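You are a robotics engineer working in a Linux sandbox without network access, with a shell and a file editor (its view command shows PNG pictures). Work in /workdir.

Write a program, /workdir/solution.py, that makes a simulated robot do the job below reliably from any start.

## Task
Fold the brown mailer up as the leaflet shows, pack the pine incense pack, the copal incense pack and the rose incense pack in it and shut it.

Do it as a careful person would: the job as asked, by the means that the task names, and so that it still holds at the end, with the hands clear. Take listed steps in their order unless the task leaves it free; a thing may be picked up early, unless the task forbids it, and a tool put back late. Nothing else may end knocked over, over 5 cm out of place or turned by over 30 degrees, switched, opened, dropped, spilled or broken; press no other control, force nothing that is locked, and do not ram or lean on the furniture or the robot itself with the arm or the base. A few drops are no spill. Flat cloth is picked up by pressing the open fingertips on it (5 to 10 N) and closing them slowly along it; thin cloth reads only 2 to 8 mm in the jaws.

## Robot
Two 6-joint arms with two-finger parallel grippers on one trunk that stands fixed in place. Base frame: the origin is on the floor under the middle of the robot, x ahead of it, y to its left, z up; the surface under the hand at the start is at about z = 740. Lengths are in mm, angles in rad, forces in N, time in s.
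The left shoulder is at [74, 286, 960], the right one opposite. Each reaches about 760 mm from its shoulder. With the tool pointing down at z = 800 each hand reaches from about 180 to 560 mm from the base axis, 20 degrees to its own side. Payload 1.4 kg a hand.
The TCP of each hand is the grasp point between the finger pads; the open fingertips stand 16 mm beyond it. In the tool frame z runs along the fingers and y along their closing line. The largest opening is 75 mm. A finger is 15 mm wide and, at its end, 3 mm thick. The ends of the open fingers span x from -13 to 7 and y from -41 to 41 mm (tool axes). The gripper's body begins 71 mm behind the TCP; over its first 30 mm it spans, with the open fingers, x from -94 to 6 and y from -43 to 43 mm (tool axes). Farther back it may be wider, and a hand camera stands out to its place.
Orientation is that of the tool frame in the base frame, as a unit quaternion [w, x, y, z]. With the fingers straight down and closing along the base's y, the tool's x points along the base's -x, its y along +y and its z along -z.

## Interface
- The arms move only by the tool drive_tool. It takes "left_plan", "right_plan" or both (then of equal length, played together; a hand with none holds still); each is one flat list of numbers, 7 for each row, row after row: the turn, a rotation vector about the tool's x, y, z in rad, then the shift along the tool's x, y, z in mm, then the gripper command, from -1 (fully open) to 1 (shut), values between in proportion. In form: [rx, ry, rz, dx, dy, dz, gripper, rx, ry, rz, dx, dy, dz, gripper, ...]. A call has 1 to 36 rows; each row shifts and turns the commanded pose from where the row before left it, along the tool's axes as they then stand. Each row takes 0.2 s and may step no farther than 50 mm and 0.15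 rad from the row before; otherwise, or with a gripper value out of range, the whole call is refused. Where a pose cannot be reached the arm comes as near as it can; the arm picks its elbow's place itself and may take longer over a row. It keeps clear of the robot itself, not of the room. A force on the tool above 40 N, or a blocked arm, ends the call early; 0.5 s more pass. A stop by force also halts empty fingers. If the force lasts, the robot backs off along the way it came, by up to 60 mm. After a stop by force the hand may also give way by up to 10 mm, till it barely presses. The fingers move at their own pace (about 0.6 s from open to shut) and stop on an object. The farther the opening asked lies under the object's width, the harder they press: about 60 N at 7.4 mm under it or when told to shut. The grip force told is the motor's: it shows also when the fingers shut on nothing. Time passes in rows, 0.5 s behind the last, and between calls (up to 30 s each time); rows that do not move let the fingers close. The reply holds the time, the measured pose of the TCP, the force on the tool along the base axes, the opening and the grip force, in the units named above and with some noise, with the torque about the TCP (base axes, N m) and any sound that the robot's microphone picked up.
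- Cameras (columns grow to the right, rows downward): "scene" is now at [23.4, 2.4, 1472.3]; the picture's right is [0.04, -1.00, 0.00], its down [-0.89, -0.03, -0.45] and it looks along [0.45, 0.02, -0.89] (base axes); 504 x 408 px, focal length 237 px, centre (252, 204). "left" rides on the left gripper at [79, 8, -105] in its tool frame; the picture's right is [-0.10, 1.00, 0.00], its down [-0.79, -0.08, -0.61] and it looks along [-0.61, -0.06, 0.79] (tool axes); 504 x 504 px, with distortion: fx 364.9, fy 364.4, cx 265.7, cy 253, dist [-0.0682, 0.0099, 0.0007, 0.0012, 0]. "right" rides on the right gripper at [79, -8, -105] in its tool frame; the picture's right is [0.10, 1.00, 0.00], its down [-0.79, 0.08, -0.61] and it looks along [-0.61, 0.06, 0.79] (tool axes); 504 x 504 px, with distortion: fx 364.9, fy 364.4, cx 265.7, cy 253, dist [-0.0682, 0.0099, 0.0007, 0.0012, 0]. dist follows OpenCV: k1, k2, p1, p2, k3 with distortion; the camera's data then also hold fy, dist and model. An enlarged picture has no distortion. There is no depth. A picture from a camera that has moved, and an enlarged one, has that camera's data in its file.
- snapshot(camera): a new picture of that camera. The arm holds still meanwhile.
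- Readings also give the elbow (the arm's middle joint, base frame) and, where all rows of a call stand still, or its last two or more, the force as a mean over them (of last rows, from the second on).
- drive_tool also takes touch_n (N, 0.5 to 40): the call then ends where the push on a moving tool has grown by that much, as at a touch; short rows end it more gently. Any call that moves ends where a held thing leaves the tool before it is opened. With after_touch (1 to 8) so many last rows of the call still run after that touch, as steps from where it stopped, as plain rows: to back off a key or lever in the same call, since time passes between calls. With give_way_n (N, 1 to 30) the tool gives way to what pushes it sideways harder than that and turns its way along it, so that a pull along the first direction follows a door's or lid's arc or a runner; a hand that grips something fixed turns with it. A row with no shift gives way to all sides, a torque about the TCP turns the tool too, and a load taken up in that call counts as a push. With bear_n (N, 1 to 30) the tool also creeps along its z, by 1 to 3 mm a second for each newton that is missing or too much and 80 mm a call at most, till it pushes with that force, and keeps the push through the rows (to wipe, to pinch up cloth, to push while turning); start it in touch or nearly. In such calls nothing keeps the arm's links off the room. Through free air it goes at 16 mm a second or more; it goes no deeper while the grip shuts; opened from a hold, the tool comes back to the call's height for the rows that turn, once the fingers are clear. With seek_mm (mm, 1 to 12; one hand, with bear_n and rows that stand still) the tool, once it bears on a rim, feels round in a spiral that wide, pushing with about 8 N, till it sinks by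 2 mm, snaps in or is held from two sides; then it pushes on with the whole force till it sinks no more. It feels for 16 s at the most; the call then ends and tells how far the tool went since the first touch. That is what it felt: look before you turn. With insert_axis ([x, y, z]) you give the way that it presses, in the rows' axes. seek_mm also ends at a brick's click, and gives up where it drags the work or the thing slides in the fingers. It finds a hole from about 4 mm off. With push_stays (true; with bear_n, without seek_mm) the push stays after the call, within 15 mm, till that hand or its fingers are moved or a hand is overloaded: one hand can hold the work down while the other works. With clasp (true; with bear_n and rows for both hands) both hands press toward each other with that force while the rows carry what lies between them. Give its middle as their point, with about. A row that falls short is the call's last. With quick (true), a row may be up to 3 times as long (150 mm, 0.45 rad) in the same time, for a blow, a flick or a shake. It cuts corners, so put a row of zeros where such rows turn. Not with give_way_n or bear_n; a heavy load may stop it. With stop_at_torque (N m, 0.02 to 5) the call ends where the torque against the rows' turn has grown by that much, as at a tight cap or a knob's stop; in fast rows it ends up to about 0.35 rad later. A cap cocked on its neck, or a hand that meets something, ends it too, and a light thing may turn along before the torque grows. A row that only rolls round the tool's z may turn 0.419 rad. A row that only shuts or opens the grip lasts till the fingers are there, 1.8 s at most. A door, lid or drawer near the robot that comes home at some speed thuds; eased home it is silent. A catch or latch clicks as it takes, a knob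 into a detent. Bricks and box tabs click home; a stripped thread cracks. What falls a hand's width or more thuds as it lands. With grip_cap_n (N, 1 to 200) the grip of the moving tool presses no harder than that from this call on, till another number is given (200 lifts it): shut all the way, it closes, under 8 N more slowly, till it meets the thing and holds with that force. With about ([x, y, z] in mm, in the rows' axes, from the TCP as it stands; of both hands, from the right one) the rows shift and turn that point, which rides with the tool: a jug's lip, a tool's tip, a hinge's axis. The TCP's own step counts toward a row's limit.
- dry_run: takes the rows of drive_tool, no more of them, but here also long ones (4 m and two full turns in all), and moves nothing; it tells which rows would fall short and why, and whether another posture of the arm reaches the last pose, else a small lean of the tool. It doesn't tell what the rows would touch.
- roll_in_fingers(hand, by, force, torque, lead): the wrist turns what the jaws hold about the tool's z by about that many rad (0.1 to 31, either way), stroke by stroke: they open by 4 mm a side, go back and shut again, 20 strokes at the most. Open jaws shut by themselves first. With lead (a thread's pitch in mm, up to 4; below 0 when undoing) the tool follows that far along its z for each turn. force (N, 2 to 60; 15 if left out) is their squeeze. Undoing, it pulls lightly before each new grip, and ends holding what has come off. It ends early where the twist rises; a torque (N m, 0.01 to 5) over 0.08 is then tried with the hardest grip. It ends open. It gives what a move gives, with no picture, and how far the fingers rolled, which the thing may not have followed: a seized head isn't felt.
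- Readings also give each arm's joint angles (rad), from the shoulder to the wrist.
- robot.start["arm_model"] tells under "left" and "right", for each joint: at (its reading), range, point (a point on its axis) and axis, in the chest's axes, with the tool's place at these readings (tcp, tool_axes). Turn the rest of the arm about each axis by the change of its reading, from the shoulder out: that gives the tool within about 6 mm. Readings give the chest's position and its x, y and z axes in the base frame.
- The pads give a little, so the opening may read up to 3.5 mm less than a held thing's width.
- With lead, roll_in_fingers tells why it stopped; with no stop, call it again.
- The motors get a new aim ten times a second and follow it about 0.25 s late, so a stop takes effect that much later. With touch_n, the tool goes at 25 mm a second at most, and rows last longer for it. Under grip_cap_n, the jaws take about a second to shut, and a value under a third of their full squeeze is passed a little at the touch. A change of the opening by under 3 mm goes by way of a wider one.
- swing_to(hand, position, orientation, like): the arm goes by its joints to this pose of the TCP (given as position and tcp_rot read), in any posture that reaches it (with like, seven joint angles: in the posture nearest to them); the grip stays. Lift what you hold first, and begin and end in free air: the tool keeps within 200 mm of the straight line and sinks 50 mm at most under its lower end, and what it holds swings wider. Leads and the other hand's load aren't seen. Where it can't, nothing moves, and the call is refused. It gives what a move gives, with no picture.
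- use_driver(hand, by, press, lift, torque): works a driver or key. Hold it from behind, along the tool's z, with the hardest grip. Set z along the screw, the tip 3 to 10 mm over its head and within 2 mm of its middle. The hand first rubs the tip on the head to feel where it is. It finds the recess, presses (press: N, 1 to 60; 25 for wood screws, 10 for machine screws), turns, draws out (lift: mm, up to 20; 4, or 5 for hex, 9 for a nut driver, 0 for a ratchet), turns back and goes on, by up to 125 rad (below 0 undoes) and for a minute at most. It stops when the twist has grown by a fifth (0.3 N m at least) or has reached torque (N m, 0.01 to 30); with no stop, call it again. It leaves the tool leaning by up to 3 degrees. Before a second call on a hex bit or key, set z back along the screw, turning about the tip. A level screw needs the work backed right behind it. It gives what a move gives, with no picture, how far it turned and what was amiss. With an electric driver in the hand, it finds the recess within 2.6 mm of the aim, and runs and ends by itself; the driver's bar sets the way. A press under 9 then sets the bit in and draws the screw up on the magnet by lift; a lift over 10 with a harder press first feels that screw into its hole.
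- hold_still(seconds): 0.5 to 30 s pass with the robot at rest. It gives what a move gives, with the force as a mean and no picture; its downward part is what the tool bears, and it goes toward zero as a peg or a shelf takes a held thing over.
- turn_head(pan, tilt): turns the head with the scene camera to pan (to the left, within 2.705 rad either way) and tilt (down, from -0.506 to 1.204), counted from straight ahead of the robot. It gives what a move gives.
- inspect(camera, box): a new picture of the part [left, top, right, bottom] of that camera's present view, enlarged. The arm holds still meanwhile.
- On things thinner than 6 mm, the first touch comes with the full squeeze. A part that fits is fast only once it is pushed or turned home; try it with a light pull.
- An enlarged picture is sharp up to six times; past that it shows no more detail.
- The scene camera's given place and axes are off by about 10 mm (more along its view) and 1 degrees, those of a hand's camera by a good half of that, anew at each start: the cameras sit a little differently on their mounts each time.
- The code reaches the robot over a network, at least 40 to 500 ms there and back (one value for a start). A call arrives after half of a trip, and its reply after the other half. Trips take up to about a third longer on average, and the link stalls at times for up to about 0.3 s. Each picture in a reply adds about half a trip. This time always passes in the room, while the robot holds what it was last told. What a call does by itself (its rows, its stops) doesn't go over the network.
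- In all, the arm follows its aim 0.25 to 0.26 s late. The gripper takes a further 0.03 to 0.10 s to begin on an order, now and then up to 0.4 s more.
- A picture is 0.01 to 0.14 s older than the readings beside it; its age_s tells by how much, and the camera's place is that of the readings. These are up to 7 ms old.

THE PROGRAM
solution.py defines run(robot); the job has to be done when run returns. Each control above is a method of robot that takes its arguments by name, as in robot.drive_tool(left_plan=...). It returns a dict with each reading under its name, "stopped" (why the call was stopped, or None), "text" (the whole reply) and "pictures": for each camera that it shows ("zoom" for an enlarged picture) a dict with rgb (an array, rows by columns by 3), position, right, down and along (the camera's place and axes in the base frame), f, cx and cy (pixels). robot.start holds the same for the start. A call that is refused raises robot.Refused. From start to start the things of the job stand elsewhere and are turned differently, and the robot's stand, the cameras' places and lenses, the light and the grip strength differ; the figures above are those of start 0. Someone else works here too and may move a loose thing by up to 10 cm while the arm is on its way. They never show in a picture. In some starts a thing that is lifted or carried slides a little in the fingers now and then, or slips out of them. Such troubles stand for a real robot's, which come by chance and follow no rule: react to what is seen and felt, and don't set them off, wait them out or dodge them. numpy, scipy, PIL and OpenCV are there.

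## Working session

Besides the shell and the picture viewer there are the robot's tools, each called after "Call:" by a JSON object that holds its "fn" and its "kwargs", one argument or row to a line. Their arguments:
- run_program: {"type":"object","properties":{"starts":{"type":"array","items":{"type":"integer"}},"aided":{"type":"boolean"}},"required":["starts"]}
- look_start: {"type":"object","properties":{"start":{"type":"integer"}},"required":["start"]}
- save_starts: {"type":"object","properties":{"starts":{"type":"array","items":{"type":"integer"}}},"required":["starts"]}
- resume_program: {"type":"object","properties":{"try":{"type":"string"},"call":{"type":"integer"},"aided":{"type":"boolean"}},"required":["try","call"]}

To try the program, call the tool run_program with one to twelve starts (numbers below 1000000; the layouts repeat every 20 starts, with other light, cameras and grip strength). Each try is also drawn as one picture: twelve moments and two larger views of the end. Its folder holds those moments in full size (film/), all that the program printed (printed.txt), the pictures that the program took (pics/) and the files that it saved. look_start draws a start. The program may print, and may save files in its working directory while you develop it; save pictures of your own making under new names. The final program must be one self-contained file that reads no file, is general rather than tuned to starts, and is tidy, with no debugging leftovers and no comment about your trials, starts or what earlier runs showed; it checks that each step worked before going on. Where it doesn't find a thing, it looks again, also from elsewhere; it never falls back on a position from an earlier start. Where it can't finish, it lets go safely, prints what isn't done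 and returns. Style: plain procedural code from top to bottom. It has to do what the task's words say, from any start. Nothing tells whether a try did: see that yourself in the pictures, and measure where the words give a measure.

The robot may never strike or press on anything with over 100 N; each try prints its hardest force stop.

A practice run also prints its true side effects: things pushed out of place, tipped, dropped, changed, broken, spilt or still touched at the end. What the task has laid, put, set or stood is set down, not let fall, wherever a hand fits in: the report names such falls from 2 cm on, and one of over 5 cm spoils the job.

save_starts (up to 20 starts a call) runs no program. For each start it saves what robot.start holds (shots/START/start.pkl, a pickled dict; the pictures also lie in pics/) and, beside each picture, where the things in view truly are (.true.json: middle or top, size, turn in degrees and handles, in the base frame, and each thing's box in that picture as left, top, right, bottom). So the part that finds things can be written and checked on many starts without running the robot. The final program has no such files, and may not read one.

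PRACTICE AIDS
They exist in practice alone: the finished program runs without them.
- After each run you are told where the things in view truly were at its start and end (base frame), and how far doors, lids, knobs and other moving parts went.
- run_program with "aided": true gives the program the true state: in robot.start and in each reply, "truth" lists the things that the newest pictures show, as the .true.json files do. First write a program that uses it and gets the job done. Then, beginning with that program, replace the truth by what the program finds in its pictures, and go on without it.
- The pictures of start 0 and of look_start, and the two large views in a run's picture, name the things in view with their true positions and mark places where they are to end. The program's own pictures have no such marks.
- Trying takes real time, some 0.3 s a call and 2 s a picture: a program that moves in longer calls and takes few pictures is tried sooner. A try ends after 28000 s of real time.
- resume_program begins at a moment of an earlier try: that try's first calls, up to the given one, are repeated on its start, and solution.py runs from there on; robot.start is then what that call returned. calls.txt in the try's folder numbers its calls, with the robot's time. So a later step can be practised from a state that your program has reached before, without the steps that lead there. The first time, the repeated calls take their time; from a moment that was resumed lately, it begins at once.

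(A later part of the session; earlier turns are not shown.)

Call:
{"fn": "run_program", "kwargs": {
  "starts": [127,137,140,141,142,143,145,146,148,152,154,159],
  "aided": true
}}

```text
start 127: the program ran to its end; ended at 1006 s after 501 calls; force stops 0; side effects: none; picture: runs/077_start127/film.png
truly, at the start (base frame, mm): brown mailer middle [365.0, 4.0, 741.0], turned -93.0 degrees; pine incense pack middle [397.0, 336.0, 748.0], turned -79.0 degrees; brown mailer inside top [369.0, 4.0, 743.0], turned -93.0 degrees; copal incense pack middle [611.0, -210.0, 748.0], turned -64.0 degrees; rose incense pack middle [531.0, -310.0, 748.0], turned 91.0 degrees; brown mailer right inner wall middle [354.0, -222.0, 742.0], turned to -0.0 degrees (shut 90.0, open 0.0); brown mailer right wall top middle [356.0, -184.0, 742.0], turned to -0.0 degrees (shut 90.0, open 0.0); brown mailer left front ear middle [290.0, 138.0, 741.0], turned to -0.0 degrees (shut 90.0, open 0.0); brown mailer right outer wall middle [358.0, -145.0, 741.0], turned to -0.0 degrees (shut 90.0, open 0.0); brown mailer left outer wall middle [372.0, 153.0, 741.0], turned to -0.0 degrees (shut 90.0, open 0.0); brown mailer front wall middle [282.0, 8.0, 741.0], turned to 0.0 degrees (shut 90.0, open 0.0); brown mailer right front ear middle [277.0, -123.0, 742.0], turned to -0.0 degrees (shut 90.0, open 0.0); brown mailer left wall top middle [374.0, 192.0, 741.0], turned to -0.0 degrees (shut 90.0, open 0.0); brown mailer left back ear middle [452.0, 131.0, 741.0], turned to 0.0 degrees (shut 90.0, open 0.0); brown mailer right back ear middle [440.0, -131.0, 741.0], turned to 0.0 degrees (shut 90.0, open 0.0); brown mailer left inner wall middle [375.0, 229.0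, 741.0], turned to -0.0 degrees (shut 90.0, open 0.0)
truly, at the end (base frame, mm): brown mailer middle [387.0, 5.0, 741.0], turned -91.0 degrees; pine incense pack middle [393.0, 6.0, 751.0], turned 178.0 degrees; copal incense pack middle [386.0, 9.0, 767.0], turned -4.0 degrees; mould wall middle [346.0, -455.0, 763.0], turned -90.0 degrees; mould wall middle [315.0, -455.0, 763.0], turned -90.0 degrees; mould wall middle [377.0, -455.0, 763.0], turned -90.0 degrees; mould wall middle [408.0, -455.0, 763.0], turned -90.0 degrees; rammer middle [446.0, -455.0, 771.0], turned -90.0 degrees; parts rack middle [420.0, -455.0, 749.0], turned -90.0 degrees; rammer middle [486.0, -455.0, 771.0], turned -90.0 degrees; brown mailer right wall top middle [385.0, -105.0, 813.0], turned to 88.0 degrees (shut 90.0, open 0.0); rammer middle [526.0, -455.0, 771.0], turned -90.0 degrees; brown mailer left wall top middle [388.0, 115.0, 813.0], turned to 87.7 degrees (shut 90.0, open 0.0); brown mailer right outer wall middle [385.0, -109.0, 777.0], turned to 89.6 degrees (shut 90.0, open 0.0); brown mailer right front ear middle [355.0, -105.0, 777.0], turned to 89.4 degrees (shut 90.0, open 0.0); brown mailer left front ear middle [357.0, 115.0, 777.0], turned to 89.4 degrees (shut 90.0, open 0.0)
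truly, parts that move: brown mailer right inner wall turns from 90 (shut) to 0 (open) degrees: -0 at the start, -0 to 150.3 on the way, 91.4 at the end; brown mailer right wall top turns from 90 (shut) to 0 (open) degrees: -0 at the start, -3 to 89 on the way, 88 at the end; brown mailer left front ear turns from 90 (shut) to 0 (open) degrees: -0 at the start, -0 to 113.9 on the way, 89.4 at the end; brown mailer right outer wall turns from 90 (shut) to 0 (open) degrees: -0 at the start, -0.1 to 90.1 on the way, 89.6 at the end; brown mailer left outer wall turns from 90 (shut) to 0 (open) degrees: -0 at the start, -0.1 to 90.1 on the way, 89.6 at the end; brown mailer front wall turns from 90 (shut) to 0 (open) degrees: 0 at the start, 0 to 108.2 on the way, 83.9 at the end; brown mailer right front ear turns from 90 (shut) to 0 (open) degrees: -0 at the start, -0.1 to 107.2 on the way, 89.4 at the end; brown mailer left wall top turns from 90 (shut) to 0 (open) degrees: -0 at the start, -2.7 to 88.7 on the way, 87.7 at the end
The mailer is folded, packed and shut.

start 137: the program ran to its end; ended at 745 s after 390 calls; force stops 3, the hardest at 40 N; side effects: none; picture: runs/077_start137/film.png
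truly, at the start (base frame, mm): brown mailer middle [315.0, -191.0, 741.0], turned -76.0 degrees; pine incense pack middle [414.0, 185.0, 748.0], turned -110.0 degrees; brown mailer inside top [318.0, -190.0, 743.0], turned -76.0 degrees; copal incense pack middle [526.0, -356.0, 748.0], turned -90.0 degrees; rose incense pack middle [563.0, -463.0, 748.0], turned 71.0 degrees; brown mailer left inner wall middle [260.0, 28.0, 741.0], turned to -0.0 degrees (shut 90.0, open 0.0); brown mailer left wall top middle [269.0, -9.0, 741.0], turned to -0.0 degrees (shut 90.0, open 0.0); brown mailer left outer wall middle [278.0, -46.0, 741.0], turned to -0.0 degrees (shut 90.0, open 0.0); brown mailer left back ear middle [362.0, -44.0, 741.0], turned to 0.0 degrees (shut 90.0, open 0.0); brown mailer left front ear middle [204.0, -84.0, 741.0], turned to -0.0 degrees (shut 90.0, open 0.0); brown mailer left lid wing middle [442.0, -27.0, 741.0], turned to 0.0 degrees (shut 90.0, open 0.0); brown mailer right wall top middle [360.0, -373.0, 741.0], turned to -0.0 degrees (shut 90.0, open 0.0); brown mailer right outer wall middle [351.0, -335.0, 741.0], turned to -0.0 degrees (shut 90.0, open 0.0); brown mailer right front ear middle [267.0, -337.0, 741.0], turned to -0.0 degrees (shut 90.0, open 0.0); brown mailer right inner wall middle [369.0, -410.0, 741.0], turned to -0.0 degrees (shut 90.0, open 0.0); brown mailer back wall middle [395.0, -171.0, 741.0], turned to -0.0 degrees (shut 90.0, open 0.0)
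truly, at the end (base frame, mm): brown mailer middle [387.0, 2.0, 742.0], turned -96.0 degrees; pine incense pack middle [260.0, 258.0, 748.0], turned -75.0 degrees; brown mailer inside top [391.0, 2.0, 743.0], turned -96.0 degrees; copal incense pack middle [554.0, -375.0, 748.0], turned -61.0 degrees; rose incense pack middle [591.0, -433.0, 748.0], turned 105.0 degrees; brown mailer right inner wall middle [363.0, -221.0, 751.0], turned to 17.1 degrees (shut 90.0, open 0.0); brown mailer left inner wall middle [412.0, 227.0, 742.0], turned to 0.1 degrees (shut 90.0, open 0.0); brown mailer left wall top middle [407.0, 189.0, 742.0], turned to -0.1 degrees (shut 90.0, open 0.0); brown mailer left front ear middle [335.0, 140.0, 770.0], turned to 0.0 degrees (shut 90.0, open 0.0); brown mailer right wall top middle [367.0, -184.0, 742.0], turned to -1.1 degrees (shut 90.0, open 0.0); brown mailer left outer wall middle [403.0, 151.0, 742.0], turned to 0.0 degrees (shut 90.0, open 0.0); blue t-shirt middle [489.0, 490.0, 742.0], its own corners (two of the hem, then the upper outer ends) [[229.0, 672.0, 742.0], [229.0, 308.0, 743.0], [616.0, 215.0, 743.0], [616.0, 765.0, 743.0]], the middle of its top edge [713.0, 490.0, 742.0], 100% lying open; brown mailer right outer wall middle [371.0, -146.0, 742.0], turned to 0.1 degrees (shut 90.0, open 0.0); brown mailer right front ear middle [307.0, -120.0, 770.0], turned to 1.0 degrees (shut 90.0, open 0.0); brown mailer right back ear middle [444.0, -135.0, 765.0], turned to -0.4 degrees (shut 90.0, open 0.0); brown mailer right lid wing middle [502.0, -139.0, 823.0], turned to 0.0 degrees (shut 90.0, open 0.0)
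truly, parts that move: brown mailer left inner wall turns from 90 (shut) to 0 (open) degrees: -0 at the start, -1.1 to 0.6 on the way, 0.1 at the end; brown mailer left wall top turns from 90 (shut) to 0 (open) degrees: -0 at the start, -0.4 to 1.5 on the way, -0.1 at the end; brown mailer left outer wall turns from 90 (shut) to 0 (open) degrees: -0 at the start, -0.1 to 0.1 on the way, 0 at the end; brown mailer left back ear turns from 90 (shut) to 0 (open) degrees: 0 at the start, 0 to 0 on the way, 0 at the end; brown mailer left front ear turns from 90 (shut) to 0 (open) degrees: -0 at the start, -0 to -0 on the way, 0 at the end; brown mailer left lid wing turns from 90 (shut) to 0 (open) degrees: 0 at the start, 0 to 0.1 on the way, 0 at the end; brown mailer right wall top turns from 90 (shut) to 0 (open) degrees: -0 at the start, -2.4 to 0.8 on the way, -1.1 at the end; brown mailer right outer wall turns from 90 (shut) to 0 (open) degrees: -0 at the start, -0.1 to 1 on the way, 0.1 at the end
Stopped: raising the left side didn't succeed
Not done: folding the walls, squaring the tray, packing the incense, folding the wings and the tuck flap, shutting the lid

start 140: the program ran to its end; ended at 940 s after 549 calls; force stops 0; side effects: none; picture: runs/077_start140/film.png
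truly, at the start (base frame, mm): brown mailer middle [307.0, -18.0, 741.0], turned -89.0 degrees; pine incense pack middle [286.0, 317.0, 748.0], turned -98.0 degrees; brown mailer inside top [311.0, -18.0, 743.0], turned -89.0 degrees; copal incense pack middle [499.0, -243.0, 748.0], turned -89.0 degrees; rose incense pack middle [408.0, -350.0, 748.0], turned 74.0 degrees; brown mailer right wall top middle [309.0, -205.0, 741.0], turned to -0.0 degrees (shut 90.0, open 0.0); brown mailer left outer wall middle [305.0, 131.0, 741.0], turned to -0.0 degrees (shut 90.0, open 0.0); brown mailer right outer wall middle [309.0, -167.0, 741.0], turned to -0.0 degrees (shut 90.0, open 0.0); brown mailer right inner wall middle [309.0, -243.0, 741.0], turned to -0.0 degrees (shut 90.0, open 0.0); brown mailer left back ear middle [387.0, 114.0, 741.0], turned to 0.0 degrees (shut 90.0, open 0.0); brown mailer right back ear middle [390.0, -147.0, 741.0], turned to 0.0 degrees (shut 90.0, open 0.0); brown mailer left wall top middle [305.0, 170.0, 741.0], turned to -0.0 degrees (shut 90.0, open 0.0); brown mailer left front ear middle [224.0, 112.0, 741.0], turned to -0.0 degrees (shut 90.0, open 0.0); brown mailer left inner wall middle [304.0, 208.0, 741.0], turned to -0.0 degrees (shut 90.0, open 0.0); brown mailer back wall middle [390.0, -17.0, 741.0], turned to -0.0 degrees (shut 90.0, open 0.0); brown mailer right front ear middle [227.0, -149.0, 741.0], turned to -0.0 degrees (shut 90.0, open 0.0)
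truly, at the end (base frame, mm): brown mailer middle [375.0, 4.0, 741.0], turned -96.0 degrees; pine incense pack middle [381.0, 5.0, 751.0], turned 176.0 degrees; mould wall middle [327.0, -505.0, 763.0], turned -90.0 degrees; mould wall middle [358.0, -505.0, 763.0], turned -90.0 degrees; mould wall middle [296.0, -505.0, 763.0], turned -90.0 degrees; rammer middle [396.0, -505.0, 771.0], turned -90.0 degrees; mould wall middle [265.0, -505.0, 763.0], turned -90.0 degrees; parts rack middle [370.0, -505.0, 749.0], turned -90.0 degrees; rammer middle [436.0, -505.0, 771.0], turned -90.0 degrees; brown mailer right wall top middle [363.0, -106.0, 813.0], turned to 86.4 degrees (shut 90.0, open 0.0); brown mailer left wall top middle [387.0, 114.0, 813.0], turned to 86.7 degrees (shut 90.0, open 0.0); rammer middle [476.0, -505.0, 771.0], turned -90.0 degrees; brown mailer right outer wall middle [363.0, -109.0, 777.0], turned to 89.6 degrees (shut 90.0, open 0.0); brown mailer left outer wall middle [387.0, 117.0, 777.0], turned to 89.6 degrees (shut 90.0, open 0.0); brown mailer right front ear middle [334.0, -102.0, 777.0], turned to 89.4 degrees (shut 90.0, open 0.0); brown mailer right inner wall middle [363.0, -102.0, 778.0], turned to 93.0 degrees (shut 90.0, open 0.0)
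truly, parts that move: brown mailer right wall top turns from 90 (shut) to 0 (open) degrees: -0 at the start, -2.2 to 90.2 on the way, 86.4 at the end; brown mailer left outer wall turns from 90 (shut) to 0 (open) degrees: -0 at the start, -0.1 to 90.1 on the way, 89.6 at the end; brown mailer right outer wall turns from 90 (shut) to 0 (open) degrees: -0 at the start, -0.1 to 94.9 on the way, 89.6 at the end; brown mailer right inner wall turns from 90 (shut) to 0 (open) degrees: -0 at the start, -0.1 to 151.7 on the way, 93 at the end; brown mailer left back ear turns from 90 (shut) to 0 (open) degrees: 0 at the start, 0 to 110.4 on the way, 89.4 at the end; brown mailer right back ear turns from 90 (shut) to 0 (open) degrees: 0 at the start, 0 to 113.3 on the way, 89.4 at the end; brown mailer left wall top turns from 90 (shut) to 0 (open) degrees: -0 at the start, -3.2 to 87.7 on the way, 86.7 at the end; brown mailer left front ear turns from 90 (shut) to 0 (open) degrees: -0 at the start, -0 to 107.7 on the way, 89.4 at the end
The mailer is folded, packed and shut.

start 141: the program ran to its end; ended at 917 s after 534 calls; force stops 0; side effects: none; picture: runs/077_start141/film.png
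truly, at the start (base frame, mm): brown mailer middle [293.0, 69.0, 741.0], turned -98.0 degrees; pine incense pack middle [364.0, 391.0, 748.0], turned -75.0 degrees; brown mailer inside top [297.0, 69.0, 743.0], turned -98.0 degrees; copal incense pack middle [475.0, -159.0, 748.0], turned -84.0 degrees; rose incense pack middle [424.0, -254.0, 748.0], turned 80.0 degrees; mould wall middle [358.0, -405.0, 763.0], turned -90.0 degrees; mould wall middle [327.0, -405.0, 763.0], turned -90.0 degrees; brown mailer left outer wall middle [315.0, 217.0, 741.0], turned to -0.0 degrees (shut 90.0, open 0.0); rammer middle [396.0, -405.0, 771.0], turned -90.0 degrees; mould wall middle [296.0, -405.0, 763.0], turned -90.0 degrees; brown mailer left wall top middle [320.0, 255.0, 741.0], turned to -0.0 degrees (shut 90.0, open 0.0); brown mailer left back ear middle [393.0, 187.0, 741.0], turned to 0.0 degrees (shut 90.0, open 0.0); mould wall middle [265.0, -405.0, 763.0], turned -90.0 degrees; rammer middle [436.0, -405.0, 771.0], turned -90.0 degrees; parts rack middle [370.0, -405.0, 749.0], turned -90.0 degrees; brown mailer left inner wall middle [326.0, 293.0, 741.0], turned to -0.0 degrees (shut 90.0, open 0.0)
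truly, at the end (base frame, mm): brown mailer middle [388.0, 0.0, 741.0], turned -91.0 degrees; pine incense pack middle [399.0, 6.0, 751.0], turned 175.0 degrees; copal incense pack middle [391.0, 3.0, 767.0], turned -5.0 degrees; rose incense pack middle [387.0, -3.0, 783.0], turned 176.0 degrees; mould wall middle [327.0, -405.0, 763.0], turned -90.0 degrees; mould wall middle [358.0, -405.0, 763.0], turned -90.0 degrees; mould wall middle [296.0, -405.0, 763.0], turned -90.0 degrees; rammer middle [396.0, -405.0, 771.0], turned -90.0 degrees; mould wall middle [265.0, -405.0, 763.0], turned -90.0 degrees; parts rack middle [370.0, -405.0, 749.0], turned -90.0 degrees; rammer middle [436.0, -405.0, 771.0], turned -90.0 degrees; rammer middle [476.0, -405.0, 771.0], turned -90.0 degrees; brown mailer left wall top middle [391.0, 110.0, 813.0], turned to 86.4 degrees (shut 90.0, open 0.0); brown mailer right wall top middle [385.0, -111.0, 813.0], turned to 86.8 degrees (shut 90.0, open 0.0); brown mailer left front ear middle [359.0, 111.0, 778.0], turned to 89.3 degrees (shut 90.0, open 0.0); brown mailer right front ear middle [353.0, -110.0, 778.0], turned to 89.3 degrees (shut 90.0, open 0.0)
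truly, parts that move: brown mailer left outer wall turns from 90 (shut) to 0 (open) degrees: -0 at the start, -0.1 to 90.1 on the way, 89.6 at the end; brown mailer left wall top turns from 90 (shut) to 0 (open) degrees: -0 at the start, -2.8 to 87.5 on the way, 86.4 at the end; brown mailer left back ear turns from 90 (shut) to 0 (open) degrees: 0 at the start, 0 to 116 on the way, 89.4 at the end; brown mailer left inner wall turns from 90 (shut) to 0 (open) degrees: -0 at the start, -0 to 149.4 on the way, 93 at the end; brown mailer left front ear turns from 90 (shut) to 0 (open) degrees: -0 at the start, -0 to 114.5 on the way, 89.3 at the end; brown mailer front wall turns from 90 (shut) to 0 (open) degrees: -0 at the start, -0 to 106.2 on the way, 81.7 at the end; brown mailer back wall turns from 90 (shut) to 0 (open) degrees: -0 at the start, -0.3 to 106.6 on the way, 91.1 at the end; brown mailer left lid wing turns from 90 (shut) to 0 (open) degrees: 0 at the start, 0 to 172 on the way, 90.7 at the end
The mailer is folded, packed and shut.

start 142: the program ran to its end; ended at 391 s after 183 calls; force stops 4, the hardest at 40 N; side effects: none; picture: runs/077_start142/film.png
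truly, at the start (base frame, mm): brown mailer middle [278.0, -76.0, 741.0], turned -118.0 degrees; pine incense pack middle [237.0, 232.0, 748.0], turned -112.0 degrees; brown mailer inside top [282.0, -78.0, 743.0], turned -118.0 degrees; copal incense pack middle [495.0, -312.0, 748.0], turned 92.0 degrees; rose incense pack middle [464.0, -369.0, 748.0], turned -91.0 degrees; brown mailer left front ear middle [267.0, 77.0, 741.0], turned to -0.0 degrees (shut 90.0, open 0.0); brown mailer left outer wall middle [347.0, 56.0, 741.0], turned to -0.0 degrees (shut 90.0, open 0.0); brown mailer front wall middle [205.0, -38.0, 741.0], turned to -0.0 degrees (shut 90.0, open 0.0); brown mailer left wall top middle [365.0, 90.0, 741.0], turned to -0.0 degrees (shut 90.0, open 0.0); brown mailer left back ear middle [411.0, 2.0, 741.0], turned to 0.0 degrees (shut 90.0, open 0.0); brown mailer left inner wall middle [383.0, 124.0, 741.0], turned to -0.0 degrees (shut 90.0, open 0.0); brown mailer right back ear middle [290.0, -230.0, 741.0], turned to 0.0 degrees (shut 90.0, open 0.0); brown mailer back wall middle [352.0, -115.0, 741.0], turned to -0.0 degrees (shut 90.0, open 0.0); brown mailer right lid wing middle [364.0, -265.0, 741.0], turned to 0.0 degrees (shut 90.0, open 0.0); brown mailer right wall top middle [192.0, -243.0, 741.0], turned to -0.0 degrees (shut 90.0, open 0.0); brown mailer right outer wall middle [210.0, -208.0, 741.0], turned to -0.0 degrees (shut 90.0, open 0.0)
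truly, at the end (base frame, mm): brown mailer middle [337.0, -24.0, 742.0], turned -39.0 degrees; pine incense pack middle [246.0, 310.0, 748.0], turned -90.0 degrees; brown mailer inside top [339.0, -21.0, 743.0], turned -39.0 degrees; copal incense pack middle [529.0, -309.0, 748.0], turned 85.0 degrees; rose incense pack middle [464.0, -369.0, 748.0], turned -91.0 degrees; brown mailer left lid wing middle [342.0, 183.0, 742.0], turned to 0.2 degrees (shut 90.0, open 0.0); mould wall middle [327.0, -555.0, 763.0], turned -90.0 degrees; mould wall middle [358.0, -555.0, 763.0], turned -90.0 degrees; mould wall middle [296.0, -555.0, 763.0], turned -90.0 degrees; brown mailer right front ear middle [393.0, -162.0, 766.0], turned to 0.2 degrees (shut 90.0, open 0.0); rammer middle [396.0, -555.0, 771.0], turned -90.0 degrees; mould wall middle [265.0, -555.0, 763.0], turned -90.0 degrees; parts rack middle [370.0, -555.0, 749.0], turned -90.0 degrees; rammer middle [436.0, -555.0, 771.0], turned -90.0 degrees; brown mailer left back ear middle [287.0, 122.0, 742.0], turned to 0.1 degrees (shut 90.0, open 0.0); blue t-shirt middle [439.0, 540.0, 742.0], its own corners (two of the hem, then the upper outer ends) [[179.0, 722.0, 742.0], [179.0, 358.0, 743.0], [566.0, 265.0, 743.0], [566.0, 815.0, 743.0]], the middle of its top edge [663.0, 540.0, 742.0], 100% lying open
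truly, parts that move: brown mailer left front ear turns from 90 (shut) to 0 (open) degrees: -0 at the start, -0 to -0 on the way, 0 at the end; brown mailer left outer wall turns from 90 (shut) to 0 (open) degrees: -0 at the start, -0 to 1.3 on the way, 0.1 at the end; brown mailer front wall turns from 90 (shut) to 0 (open) degrees: -0 at the start, -0 to 83 on the way, 45.3 at the end; brown mailer left wall top turns from 90 (shut) to 0 (open) degrees: -0 at the start, -0 to -0 on the way, -0 at the end; brown mailer left back ear turns from 90 (shut) to 0 (open) degrees: 0 at the start, 0 to 0.3 on the way, 0.1 at the end; brown mailer left inner wall turns from 90 (shut) to 0 (open) degrees: -0 at the start, -0 to -0 on the way, -0 at the end; brown mailer right back ear turns from 90 (shut) to 0 (open) degrees: 0 at the start, 0 to 0.4 on the way, 0.4 at the end; brown mailer back wall turns from 90 (shut) to 0 (open) degrees: -0 at the start, -2.9 to 0.2 on the way, 0.2 at the end
Stopped: raising the back wall didn't succeed
Not done: folding the walls, squaring the tray, packing the incense, folding the wings and the tuck flap, shutting the lid

start 143: the program ran to its end; ended at 1073 s after 524 calls; force stops 0; side effects: none; picture: runs/077_start143/film.png
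truly, at the start (base frame, mm): brown mailer middle [362.0, -10.0, 741.0], turned -93.0 degrees; pine incense pack middle [450.0, 313.0, 748.0], turned -72.0 degrees; brown mailer inside top [366.0, -10.0, 743.0], turned -93.0 degrees; copal incense pack middle [530.0, -226.0, 748.0], turned -79.0 degrees; rose incense pack middle [392.0, -311.0, 748.0], turned -89.0 degrees; brown mailer left front ear middle [286.0, 124.0, 741.0], turned to -0.0 degrees (shut 90.0, open 0.0); brown mailer left outer wall middle [369.0, 139.0, 741.0], turned to -0.0 degrees (shut 90.0, open 0.0); brown mailer left wall top middle [370.0, 177.0, 741.0], turned to -0.0 degrees (shut 90.0, open 0.0); brown mailer right front ear middle [275.0, -137.0, 741.0], turned to -0.0 degrees (shut 90.0, open 0.0); brown mailer right outer wall middle [355.0, -159.0, 741.0], turned to -0.0 degrees (shut 90.0, open 0.0); brown mailer front wall middle [279.0, -6.0, 741.0], turned to -0.0 degrees (shut 90.0, open 0.0); brown mailer left inner wall middle [372.0, 215.0, 741.0], turned to -0.0 degrees (shut 90.0, open 0.0); brown mailer right wall top middle [353.0, -198.0, 741.0], turned to -0.0 degrees (shut 90.0, open 0.0); brown mailer left back ear middle [449.0, 117.0, 741.0], turned to 0.0 degrees (shut 90.0, open 0.0); brown mailer right inner wall middle [352.0, -236.0, 741.0], turned to -0.0 degrees (shut 90.0, open 0.0); brown mailer right back ear middle [437.0, -145.0, 741.0], turned to 0.0 degrees (shut 90.0, open 0.0)
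truly, at the end (base frame, mm): brown mailer middle [365.0, 9.0, 741.0], turned -92.0 degrees; pine incense pack middle [367.0, 11.0, 751.0], turned 178.0 degrees; mould wall middle [315.0, -455.0, 763.0], turned -90.0 degrees; mould wall middle [346.0, -455.0, 763.0], turned -90.0 degrees; mould wall middle [377.0, -455.0, 763.0], turned -90.0 degrees; mould wall middle [408.0, -455.0, 763.0], turned -90.0 degrees; rammer middle [446.0, -455.0, 771.0], turned -90.0 degrees; parts rack middle [420.0, -455.0, 749.0], turned -90.0 degrees; rammer middle [486.0, -455.0, 771.0], turned -90.0 degrees; brown mailer right wall top middle [360.0, -101.0, 813.0], turned to 86.7 degrees (shut 90.0, open 0.0); brown mailer left wall top middle [369.0, 119.0, 812.0], turned to 90.6 degrees (shut 90.0, open 0.0); brown mailer left front ear middle [339.0, 120.0, 777.0], turned to 89.4 degrees (shut 90.0, open 0.0); brown mailer right outer wall middle [360.0, -104.0, 777.0], turned to 89.6 degrees (shut 90.0, open 0.0); brown mailer left outer wall middle [369.0, 122.0, 777.0], turned to 89.6 degrees (shut 90.0, open 0.0); brown mailer right front ear middle [330.0, -100.0, 777.0], turned to 89.4 degrees (shut 90.0, open 0.0); rammer middle [526.0, -455.0, 771.0], turned -90.0 degrees
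truly, parts that move: brown mailer left front ear turns from 90 (shut) to 0 (open) degrees: -0 at the start, -0 to 119.9 on the way, 89.4 at the end; brown mailer left outer wall turns from 90 (shut) to 0 (open) degrees: -0 at the start, -0.2 to 90.2 on the way, 89.6 at the end; brown mailer left wall top turns from 90 (shut) to 0 (open) degrees: -0 at the start, -3.4 to 91.6 on the way, 90.6 at the end; brown mailer right front ear turns from 90 (shut) to 0 (open) degrees: -0 at the start, -0.5 to 118.6 on the way, 89.4 at the end; brown mailer right outer wall turns from 90 (shut) to 0 (open) degrees: -0 at the start, -0.2 to 90.1 on the way, 89.6 at the end; brown mailer front wall turns from 90 (shut) to 0 (open) degrees: -0 at the start, -0 to 109.7 on the way, 84.2 at the end; brown mailer left inner wall turns from 90 (shut) to 0 (open) degrees: -0 at the start, -0 to 140.7 on the way, 88.8 at the end; brown mailer right wall top turns from 90 (shut) to 0 (open) degrees: -0 at the start, -2.2 to 90 on the way, 86.7 at the end
The mailer is folded, packed and shut.

start 145: the program ran to its end; ended at 950 s after 507 calls; force stops 2, the hardest at 40 N; side effects: none; picture: runs/077_start145/film.png
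truly, at the start (base frame, mm): brown mailer middle [337.0, 71.0, 741.0], turned -64.0 degrees; pine incense pack middle [410.0, 349.0, 748.0], turned -62.0 degrees; brown mailer inside top [340.0, 72.0, 743.0], turned -64.0 degrees; copal incense pack middle [548.0, -174.0, 748.0], turned -74.0 degrees; rose incense pack middle [443.0, -265.0, 748.0], turned -85.0 degrees; mould wall middle [346.0, -455.0, 763.0], turned -90.0 degrees; mould wall middle [315.0, -455.0, 763.0], turned -90.0 degrees; mould wall middle [377.0, -455.0, 763.0], turned -90.0 degrees; mould wall middle [408.0, -455.0, 763.0], turned -90.0 degrees; rammer middle [446.0, -455.0, 771.0], turned -90.0 degrees; parts rack middle [420.0, -455.0, 749.0], turned -90.0 degrees; rammer middle [486.0, -455.0, 771.0], turned -90.0 degrees; rammer middle [526.0, -455.0, 771.0], turned -90.0 degrees; brown mailer left outer wall middle [272.0, 205.0, 741.0], turned to -0.0 degrees (shut 90.0, open 0.0); brown mailer back wall middle [412.0, 107.0, 741.0], turned to -0.0 degrees (shut 90.0, open 0.0); brown mailer front wall middle [262.0, 35.0, 741.0], turned to -0.0 degrees (shut 90.0, open 0.0)
truly, at the end (base frame, mm): pine incense pack middle [389.0, -16.0, 751.0], turned 168.0 degrees; mould wall middle [346.0, -455.0, 763.0], turned -90.0 degrees; mould wall middle [315.0, -455.0, 763.0], turned -90.0 degrees; mould wall middle [377.0, -455.0, 763.0], turned -90.0 degrees; mould wall middle [408.0, -455.0, 763.0], turned -90.0 degrees; rammer middle [446.0, -455.0, 771.0], turned -90.0 degrees; parts rack middle [420.0, -455.0, 749.0], turned -90.0 degrees; rammer middle [486.0, -455.0, 771.0], turned -90.0 degrees; brown mailer right wall top middle [369.0, -116.0, 813.0], turned to 86.2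 degrees (shut 90.0, open 0.0); brown mailer left wall top middle [391.0, 103.0, 812.0], turned to 93.5 degrees (shut 90.0, open 0.0); rammer middle [526.0, -455.0, 771.0], turned -90.0 degrees; brown mailer right outer wall middle [369.0, -119.0, 777.0], turned to 89.6 degrees (shut 90.0, open 0.0); brown mailer left outer wall middle [391.0, 107.0, 777.0], turned to 89.6 degrees (shut 90.0, open 0.0); brown mailer right front ear middle [340.0, -113.0, 777.0], turned to 89.4 degrees (shut 90.0, open 0.0); brown mailer right inner wall middle [370.0, -112.0, 778.0], turned to 93.2 degrees (shut 90.0, open 0.0); brown mailer left inner wall middle [391.0, 100.0, 777.0], turned to 85.9 degrees (shut 90.0, open 0.0)
truly, parts that move: brown mailer left outer wall turns from 90 (shut) to 0 (open) degrees: -0 at the start, -0.2 to 90.1 on the way, 89.6 at the end; brown mailer back wall turns from 90 (shut) to 0 (open) degrees: -0 at the start, -0.4 to 106.9 on the way, 91 at the end; brown mailer front wall turns from 90 (shut) to 0 (open) degrees: -0 at the start, -0 to 110.3 on the way, 86.3 at the end; brown mailer left inner wall turns from 90 (shut) to 0 (open) degrees: -0 at the start, -0 to 145.7 on the way, 85.9 at the end; brown mailer left wall top turns from 90 (shut) to 0 (open) degrees: -0 at the start, -3.9 to 94.9 on the way, 93.5 at the end; brown mailer left back ear turns from 90 (shut) to 0 (open) degrees: 0 at the start, 0 to 118.9 on the way, 89.4 at the end; brown mailer left front ear turns from 90 (shut) to 0 (open) degrees: -0 at the start, -0 to 112.2 on the way, 89.4 at the end; brown mailer left lid wing turns from 90 (shut) to 0 (open) degrees: 0 at the start, 0 to 172 on the way, 92.7 at the end
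The mailer is folded, packed and shut.

start 146: the program ran to its end; ended at 1148 s after 577 calls; force stops 2, the hardest at 40 N; side effects: none; picture: runs/077_start146/film.png
truly, at the start (base frame, mm): brown mailer middle [357.0, 61.0, 741.0], turned -95.0 degrees; pine incense pack middle [392.0, 395.0, 748.0], turned -60.0 degrees; brown mailer inside top [361.0, 60.0, 743.0], turned -95.0 degrees; copal incense pack middle [500.0, -152.0, 748.0], turned -90.0 degrees; rose incense pack middle [519.0, -214.0, 748.0], turned -89.0 degrees; mould wall middle [346.0, -405.0, 763.0], turned -90.0 degrees; mould wall middle [377.0, -405.0, 763.0], turned -90.0 degrees; mould wall middle [315.0, -405.0, 763.0], turned -90.0 degrees; brown mailer left outer wall middle [370.0, 209.0, 741.0], turned to -0.0 degrees (shut 90.0, open 0.0); mould wall middle [408.0, -405.0, 763.0], turned -90.0 degrees; brown mailer left front ear middle [287.0, 198.0, 741.0], turned to -0.0 degrees (shut 90.0, open 0.0); brown mailer left wall top middle [373.0, 248.0, 741.0], turned to -0.0 degrees (shut 90.0, open 0.0); rammer middle [446.0, -405.0, 771.0], turned -90.0 degrees; brown mailer left back ear middle [449.0, 184.0, 741.0], turned to 0.0 degrees (shut 90.0, open 0.0); parts rack middle [420.0, -405.0, 749.0], turned -90.0 degrees; brown mailer left inner wall middle [376.0, 286.0, 741.0], turned to -0.0 degrees (shut 90.0, open 0.0)
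truly, at the end (base frame, mm): brown mailer middle [407.0, 3.0, 741.0], turned -80.0 degrees; pine incense pack middle [414.0, 10.0, 751.0], turned -175.0 degrees; copal incense pack middle [409.0, 5.0, 767.0], turned 6.0 degrees; mould wall middle [346.0, -405.0, 763.0], turned -90.0 degrees; mould wall middle [315.0, -405.0, 763.0], turned -90.0 degrees; mould wall middle [377.0, -405.0, 763.0], turned -90.0 degrees; mould wall middle [408.0, -405.0, 763.0], turned -90.0 degrees; rammer middle [446.0, -405.0, 771.0], turned -90.0 degrees; parts rack middle [420.0, -405.0, 749.0], turned -90.0 degrees; rammer middle [486.0, -405.0, 771.0], turned -90.0 degrees; rammer middle [526.0, -405.0, 771.0], turned -90.0 degrees; brown mailer left wall top middle [388.0, 111.0, 813.0], turned to 83.3 degrees (shut 90.0, open 0.0); brown mailer right wall top middle [426.0, -106.0, 813.0], turned to 83.5 degrees (shut 90.0, open 0.0); brown mailer right front ear middle [394.0, -111.0, 779.0], turned to 89.7 degrees (shut 90.0, open 0.0); brown mailer left outer wall middle [387.0, 115.0, 777.0], turned to 89.6 degrees (shut 90.0, open 0.0); brown mailer left front ear middle [355.0, 106.0, 779.0], turned to 89.3 degrees (shut 90.0, open 0.0)
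truly, parts that move: brown mailer left outer wall turns from 90 (shut) to 0 (open) degrees: -0 at the start, -0.1 to 90.1 on the way, 89.6 at the end; brown mailer left front ear turns from 90 (shut) to 0 (open) degrees: -0 at the start, -0 to 110.1 on the way, 89.3 at the end; brown mailer left wall top turns from 90 (shut) to 0 (open) degrees: -0 at the start, -1.9 to 91.8 on the way, 83.3 at the end; brown mailer left back ear turns from 90 (shut) to 0 (open) degrees: 0 at the start, -0.4 to 115.1 on the way, 89.4 at the end; brown mailer left inner wall turns from 90 (shut) to 0 (open) degrees: -0 at the start, -0 to 150.9 on the way, 96.1 at the end; brown mailer front wall turns from 90 (shut) to 0 (open) degrees: -0 at the start, -0 to 106.8 on the way, 79.7 at the end; brown mailer back wall turns from 90 (shut) to 0 (open) degrees: -0 at the start, -0.6 to 105.4 on the way, 91 at the end; brown mailer left lid wing turns from 90 (shut) to 0 (open) degrees: 0 at the start, 0 to 172 on the way, 92.9 at the end
The mailer is folded, packed and shut.

start 148: the program ran to its end; ended at 868 s after 468 calls; force stops 3, the hardest at 40 N; side effects: none; picture: runs/077_start148/film.png
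truly, at the start (base frame, mm): brown mailer middle [307.0, 23.0, 741.0], turned -80.0 degrees; pine incense pack middle [469.0, 274.0, 748.0], turned -106.0 degrees; brown mailer inside top [311.0, 24.0, 743.0], turned -80.0 degrees; copal incense pack middle [509.0, -172.0, 748.0], turned -78.0 degrees; rose incense pack middle [535.0, -289.0, 748.0], turned 65.0 degrees; brown mailer left outer wall middle [280.0, 170.0, 741.0], turned to -0.0 degrees (shut 90.0, open 0.0); brown mailer left back ear middle [364.0, 166.0, 741.0], turned to 0.0 degrees (shut 90.0, open 0.0); brown mailer left wall top middle [273.0, 208.0, 741.0], turned to -0.0 degrees (shut 90.0, open 0.0); brown mailer back wall middle [388.0, 38.0, 741.0], turned to -0.0 degrees (shut 90.0, open 0.0); brown mailer left front ear middle [203.0, 137.0, 741.0], turned to -0.0 degrees (shut 90.0, open 0.0); mould wall middle [315.0, -455.0, 763.0], turned -90.0 degrees; mould wall middle [346.0, -455.0, 763.0], turned -90.0 degrees; brown mailer left inner wall middle [267.0, 245.0, 741.0], turned to -0.0 degrees (shut 90.0, open 0.0); brown mailer front wall middle [225.0, 8.0, 741.0], turned to -0.0 degrees (shut 90.0, open 0.0); brown mailer left lid wing middle [445.0, 178.0, 741.0], turned to 0.0 degrees (shut 90.0, open 0.0); mould wall middle [377.0, -455.0, 763.0], turned -90.0 degrees
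truly, at the end (base frame, mm): brown mailer middle [317.0, 1.0, 741.0], turned -93.0 degrees; pine incense pack middle [327.0, 2.0, 751.0], turned 179.0 degrees; brown mailer inside top [321.0, 1.0, 743.0], turned -93.0 degrees; copal incense pack middle [322.0, 0.0, 767.0], turned -1.0 degrees; rose incense pack middle [324.0, -6.0, 783.0], turned 177.0 degrees; mould wall middle [346.0, -455.0, 763.0], turned -90.0 degrees; mould wall middle [315.0, -455.0, 763.0], turned -90.0 degrees; mould wall middle [377.0, -455.0, 763.0], turned -90.0 degrees; mould wall middle [408.0, -455.0, 763.0], turned -90.0 degrees; rammer middle [446.0, -455.0, 771.0], turned -90.0 degrees; parts rack middle [420.0, -455.0, 749.0], turned -90.0 degrees; rammer middle [486.0, -455.0, 771.0], turned -90.0 degrees; brown mailer left lid wing middle [349.0, 102.0, 855.0], turned to 90.0 degrees (shut 90.0, open 0.0); brown mailer right lid wing middle [339.0, -102.0, 855.0], turned to 88.7 degrees (shut 90.0, open 0.0); brown mailer left wall top middle [323.0, 112.0, 813.0], turned to 79.1 degrees (shut 90.0, open 0.0); brown mailer right wall top middle [312.0, -109.0, 813.0], turned to 78.2 degrees (shut 90.0, open 0.0)
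truly, parts that move: brown mailer left outer wall turns from 90 (shut) to 0 (open) degrees: -0 at the start, -0.2 to 90.2 on the way, 89.6 at the end; brown mailer left back ear turns from 90 (shut) to 0 (open) degrees: 0 at the start, -0.2 to 118.1 on the way, 89.4 at the end; brown mailer left wall top turns from 90 (shut) to 0 (open) degrees: -0 at the start, -2.5 to 90.3 on the way, 79.1 at the end; brown mailer back wall turns from 90 (shut) to 0 (open) degrees: -0 at the start, -0.4 to 104.9 on the way, 84.3 at the end; brown mailer left front ear turns from 90 (shut) to 0 (open) degrees: -0 at the start, -0 to 115.3 on the way, 89.3 at the end; brown mailer left inner wall turns from 90 (shut) to 0 (open) degrees: -0 at the start, -0 to 143.1 on the way, 100.2 at the end; brown mailer front wall turns from 90 (shut) to 0 (open) degrees: -0 at the start, -0 to 110.9 on the way, 81.8 at the end; brown mailer left lid wing turns from 90 (shut) to 0 (open) degrees: 0 at the start, 0 to 172 on the way, 90 at the end
Stopped: the mailer isn't seen in the shape that it should have
Not done: shutting the lid

start 152: the program ran to its end; ended at 872 s after 526 calls; force stops 0; side effects: none; picture: runs/077_start152/film.png
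truly, at the start (base frame, mm): brown mailer middle [238.0, -99.0, 741.0], turned -86.0 degrees; pine incense pack middle [351.0, 266.0, 748.0], turned -86.0 degrees; brown mailer inside top [242.0, -99.0, 743.0], turned -86.0 degrees; copal incense pack middle [463.0, -284.0, 748.0], turned -71.0 degrees; rose incense pack middle [450.0, -368.0, 748.0], turned -91.0 degrees; brown mailer left back ear middle [309.0, 38.0, 741.0], turned to 0.0 degrees (shut 90.0, open 0.0); brown mailer left outer wall middle [227.0, 50.0, 741.0], turned to -0.0 degrees (shut 90.0, open 0.0); brown mailer left wall top middle [224.0, 88.0, 741.0], turned to -0.0 degrees (shut 90.0, open 0.0); brown mailer back wall middle [321.0, -93.0, 741.0], turned to -0.0 degrees (shut 90.0, open 0.0); brown mailer left lid wing middle [391.0, 41.0, 741.0], turned to 0.0 degrees (shut 90.0, open 0.0); brown mailer left inner wall middle [221.0, 126.0, 741.0], turned to -0.0 degrees (shut 90.0, open 0.0); brown mailer right back ear middle [329.0, -223.0, 741.0], turned to 0.0 degrees (shut 90.0, open 0.0); brown mailer right lid wing middle [410.0, -214.0, 741.0], turned to 0.0 degrees (shut 90.0, open 0.0); brown mailer right wall top middle [252.0, -286.0, 741.0], turned to -0.0 degrees (shut 90.0, open 0.0); brown mailer right inner wall middle [255.0, -324.0, 741.0], turned to -0.0 degrees (shut 90.0, open 0.0); brown mailer right outer wall middle [249.0, -248.0, 741.0], turned to -0.0 degrees (shut 90.0, open 0.0)
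truly, at the end (base frame, mm): brown mailer middle [369.0, -2.0, 741.0], turned -95.0 degrees; pine incense pack middle [379.0, -1.0, 751.0], turned 176.0 degrees; mould wall middle [327.0, -555.0, 763.0], turned -90.0 degrees; mould wall middle [296.0, -555.0, 763.0], turned -90.0 degrees; mould wall middle [358.0, -555.0, 763.0], turned -90.0 degrees; brown mailer right wall top middle [360.0, -112.0, 813.0], turned to 88.0 degrees (shut 90.0, open 0.0); brown mailer left wall top middle [379.0, 107.0, 813.0], turned to 88.4 degrees (shut 90.0, open 0.0); mould wall middle [265.0, -555.0, 763.0], turned -90.0 degrees; rammer middle [396.0, -555.0, 771.0], turned -90.0 degrees; parts rack middle [370.0, -555.0, 749.0], turned -90.0 degrees; brown mailer right outer wall middle [360.0, -115.0, 777.0], turned to 89.6 degrees (shut 90.0, open 0.0); brown mailer left outer wall middle [379.0, 111.0, 777.0], turned to 89.6 degrees (shut 90.0, open 0.0); brown mailer right front ear middle [331.0, -110.0, 777.0], turned to 89.4 degrees (shut 90.0, open 0.0); brown mailer right inner wall middle [360.0, -108.0, 778.0], turned to 91.4 degrees (shut 90.0, open 0.0); rammer middle [436.0, -555.0, 771.0], turned -90.0 degrees; brown mailer left inner wall middle [378.0, 104.0, 778.0], turned to 91.1 degrees (shut 90.0, open 0.0)
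truly, parts that move: brown mailer left back ear turns from 90 (shut) to 0 (open) degrees: 0 at the start, -1.2 to 120.7 on the way, 89.4 at the end; brown mailer left outer wall turns from 90 (shut) to 0 (open) degrees: -0 at the start, -0.2 to 90.1 on the way, 89.6 at the end; brown mailer left wall top turns from 90 (shut) to 0 (open) degrees: -0 at the start, -2.4 to 93.9 on the way, 88.4 at the end; brown mailer back wall turns from 90 (shut) to 0 (open) degrees: -0 at the start, -0.4 to 106.3 on the way, 91 at the end; brown mailer left lid wing turns from 90 (shut) to 0 (open) degrees: 0 at the start, 0 to 172 on the way, 92.1 at the end; brown mailer left inner wall turns from 90 (shut) to 0 (open) degrees: -0 at the start, -0 to 146.2 on the way, 91.1 at the end; brown mailer right back ear turns from 90 (shut) to 0 (open) degrees: 0 at the start, 0 to 118.4 on the way, 89.4 at the end; brown mailer right lid wing turns from 90 (shut) to 0 (open) degrees: 0 at the start, 0 to 172 on the way, 93.2 at the end
The mailer is folded, packed and shut.

start 154: the program ran to its end; ended at 754 s after 389 calls; force stops 1, the hardest at 40 N; side effects: none; picture: runs/077_start154/film.png
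truly, at the start (base frame, mm): brown mailer middle [305.0, 37.0, 741.0], turned -86.0 degrees; pine incense pack middle [347.0, 356.0, 748.0], turned -111.0 degrees; brown mailer inside top [309.0, 37.0, 743.0], turned -86.0 degrees; copal incense pack middle [481.0, -186.0, 748.0], turned -91.0 degrees; rose incense pack middle [399.0, -271.0, 748.0], turned -93.0 degrees; brown mailer left outer wall middle [295.0, 186.0, 741.0], turned to -0.0 degrees (shut 90.0, open 0.0); brown mailer right outer wall middle [316.0, -112.0, 741.0], turned to -0.0 degrees (shut 90.0, open 0.0); brown mailer right wall top middle [319.0, -150.0, 741.0], turned to -0.0 degrees (shut 90.0, open 0.0); brown mailer left front ear middle [215.0, 161.0, 741.0], turned to -0.0 degrees (shut 90.0, open 0.0); brown mailer left wall top middle [292.0, 224.0, 741.0], turned to -0.0 degrees (shut 90.0, open 0.0); brown mailer left back ear middle [377.0, 173.0, 741.0], turned to 0.0 degrees (shut 90.0, open 0.0); brown mailer right inner wall middle [322.0, -188.0, 741.0], turned to -0.0 degrees (shut 90.0, open 0.0); brown mailer right front ear middle [234.0, -99.0, 741.0], turned to -0.0 degrees (shut 90.0, open 0.0); brown mailer right back ear middle [396.0, -87.0, 741.0], turned to 0.0 degrees (shut 90.0, open 0.0); brown mailer left inner wall middle [289.0, 262.0, 741.0], turned to -0.0 degrees (shut 90.0, open 0.0); brown mailer front wall middle [223.0, 31.0, 741.0], turned to -0.0 degrees (shut 90.0, open 0.0)
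truly, at the end (base frame, mm): brown mailer middle [383.0, -1.0, 741.0], turned -93.0 degrees; pine incense pack middle [225.0, 392.0, 748.0], turned -60.0 degrees; brown mailer inside top [387.0, -1.0, 743.0], turned -93.0 degrees; copal incense pack middle [331.0, -271.0, 748.0], turned -90.0 degrees; rose incense pack middle [514.0, -271.0, 748.0], turned -91.0 degrees; mould wall middle [296.0, -455.0, 763.0], turned -90.0 degrees; mould wall middle [265.0, -455.0, 763.0], turned -90.0 degrees; mould wall middle [327.0, -455.0, 763.0], turned -90.0 degrees; mould wall middle [358.0, -455.0, 763.0], turned -90.0 degrees; rammer middle [396.0, -455.0, 771.0], turned -90.0 degrees; parts rack middle [370.0, -455.0, 749.0], turned -90.0 degrees; rammer middle [436.0, -455.0, 771.0], turned -90.0 degrees; rammer middle [476.0, -455.0, 771.0], turned -90.0 degrees; brown mailer left wall top middle [388.0, 109.0, 813.0], turned to 80.5 degrees (shut 90.0, open 0.0); brown mailer left lid wing middle [437.0, 125.0, 857.0], turned to 0.1 degrees (shut 90.0, open 0.0); brown mailer right lid wing middle [424.0, -131.0, 857.0], turned to 0.0 degrees (shut 90.0, open 0.0)
truly, parts that move: brown mailer left outer wall turns from 90 (shut) to 0 (open) degrees: -0 at the start, -0.2 to 90.1 on the way, 89.7 at the end; brown mailer right outer wall turns from 90 (shut) to 0 (open) degrees: -0 at the start, -0.2 to 90.1 on the way, 89.7 at the end; brown mailer right wall top turns from 90 (shut) to 0 (open) degrees: -0 at the start, -1.9 to 89.8 on the way, 80.1 at the end; brown mailer left front ear turns from 90 (shut) to 0 (open) degrees: -0 at the start, -0 to 113.9 on the way, 89.4 at the end; brown mailer left wall top turns from 90 (shut) to 0 (open) degrees: -0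 at the start, -3.8 to 91.3 on the way, 80.5 at the end; brown mailer left back ear turns from 90 (shut) to 0 (open) degrees: 0 at the start, 0 to 115.1 on the way, 89.4 at the end; brown mailer right inner wall turns from 90 (shut) to 0 (open) degrees: -0 at the start, -0 to 147.9 on the way, 99.2 at the end; brown mailer right front ear turns from 90 (shut) to 0 (open) degrees: -0 at the start, -0.2 to 111 on the way, 89.4 at the end
Stopped: a pack could not be put in
Not done: packing the incense, folding the wings and the tuck flap, shutting the lid

start 159: the program ran to its end; ended at 935 s after 534 calls; force stops 1, the hardest at 40 N; side effects: none; picture: runs/077_start159/film.png
truly, at the start (base frame, mm): brown mailer middle [312.0, -91.0, 741.0], turned -89.0 degrees; pine incense pack middle [390.0, 238.0, 748.0], turned -112.0 degrees; brown mailer inside top [316.0, -91.0, 743.0], turned -89.0 degrees; copal incense pack middle [543.0, -291.0, 748.0], turned -92.0 degrees; rose incense pack middle [519.0, -360.0, 748.0], turned -81.0 degrees; mould wall middle [315.0, -555.0, 763.0], turned -90.0 degrees; mould wall middle [346.0, -555.0, 763.0], turned -90.0 degrees; brown mailer left outer wall middle [310.0, 58.0, 741.0], turned to -0.0 degrees (shut 90.0, open 0.0); brown mailer left front ear middle [229.0, 38.0, 741.0], turned to -0.0 degrees (shut 90.0, open 0.0); brown mailer left wall top middle [309.0, 97.0, 741.0], turned to -0.0 degrees (shut 90.0, open 0.0); mould wall middle [377.0, -555.0, 763.0], turned -90.0 degrees; brown mailer left inner wall middle [308.0, 135.0, 741.0], turned to -0.0 degrees (shut 90.0, open 0.0); brown mailer left back ear middle [391.0, 41.0, 741.0], turned to 0.0 degrees (shut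 90.0, open 0.0); mould wall middle [408.0, -555.0, 763.0], turned -90.0 degrees; brown mailer front wall middle [229.0, -92.0, 741.0], turned to -0.0 degrees (shut 90.0, open 0.0); parts rack middle [420.0, -555.0, 749.0], turned -90.0 degrees
truly, at the end (base frame, mm): brown mailer middle [390.0, -8.0, 741.0], turned -94.0 degrees; pine incense pack middle [395.0, -6.0, 751.0], turned 177.0 degrees; mould wall middle [346.0, -555.0, 763.0], turned -90.0 degrees; mould wall middle [315.0, -555.0, 763.0], turned -90.0 degrees; mould wall middle [377.0, -555.0, 763.0], turned -90.0 degrees; brown mailer right wall top middle [382.0, -117.0, 813.0], turned to 87.4 degrees (shut 90.0, open 0.0); brown mailer left wall top middle [397.0, 102.0, 813.0], turned to 87.9 degrees (shut 90.0, open 0.0); mould wall middle [408.0, -555.0, 763.0], turned -90.0 degrees; brown mailer right outer wall middle [382.0, -121.0, 777.0], turned to 89.6 degrees (shut 90.0, open 0.0); brown mailer right front ear middle [351.0, -115.0, 778.0], turned to 89.3 degrees (shut 90.0, open 0.0); brown mailer left front ear middle [366.0, 104.0, 778.0], turned to 89.3 degrees (shut 90.0, open 0.0); brown mailer right inner wall middle [382.0, -114.0, 778.0], turned to 92.0 degrees (shut 90.0, open 0.0); brown mailer left outer wall middle [397.0, 106.0, 777.0], turned to 89.6 degrees (shut 90.0, open 0.0); rammer middle [446.0, -555.0, 771.0], turned -90.0 degrees; brown mailer right lid wing middle [386.0, -108.0, 785.0], turned to 93.2 degrees (shut 90.0, open 0.0); parts rack middle [420.0, -555.0, 749.0], turned -90.0 degrees
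truly, parts that move: brown mailer left outer wall turns from 90 (shut) to 0 (open) degrees: -0 at the start, -0.2 to 90.2 on the way, 89.6 at the end; brown mailer left front ear turns from 90 (shut) to 0 (open) degrees: -0 at the start, -0 to 111.5 on the way, 89.3 at the end; brown mailer left wall top turns from 90 (shut) to 0 (open) degrees: -0 at the start, -2.1 to 88.9 on the way, 87.9 at the end; brown mailer left inner wall turns from 90 (shut) to 0 (open) degrees: -0 at the start, -0 to 147.4 on the way, 91.5 at the end; brown mailer left back ear turns from 90 (shut) to 0 (open) degrees: 0 at the start, 0 to 114.6 on the way, 89.4 at the end; brown mailer front wall turns from 90 (shut) to 0 (open) degrees: -0 at the start, -0 to 108.5 on the way, 83.2 at the end; brown mailer right inner wall turns from 90 (shut) to 0 (open) degrees: -0 at the start, -0.1 to 149.1 on the way, 92 at the end; brown mailer right wall top turns from 90 (shut) to 0 (open) degrees: -0 at the start, -2.1 to 88.4 on the way, 87.4 at the end
The mailer is folded, packed and shut.
```

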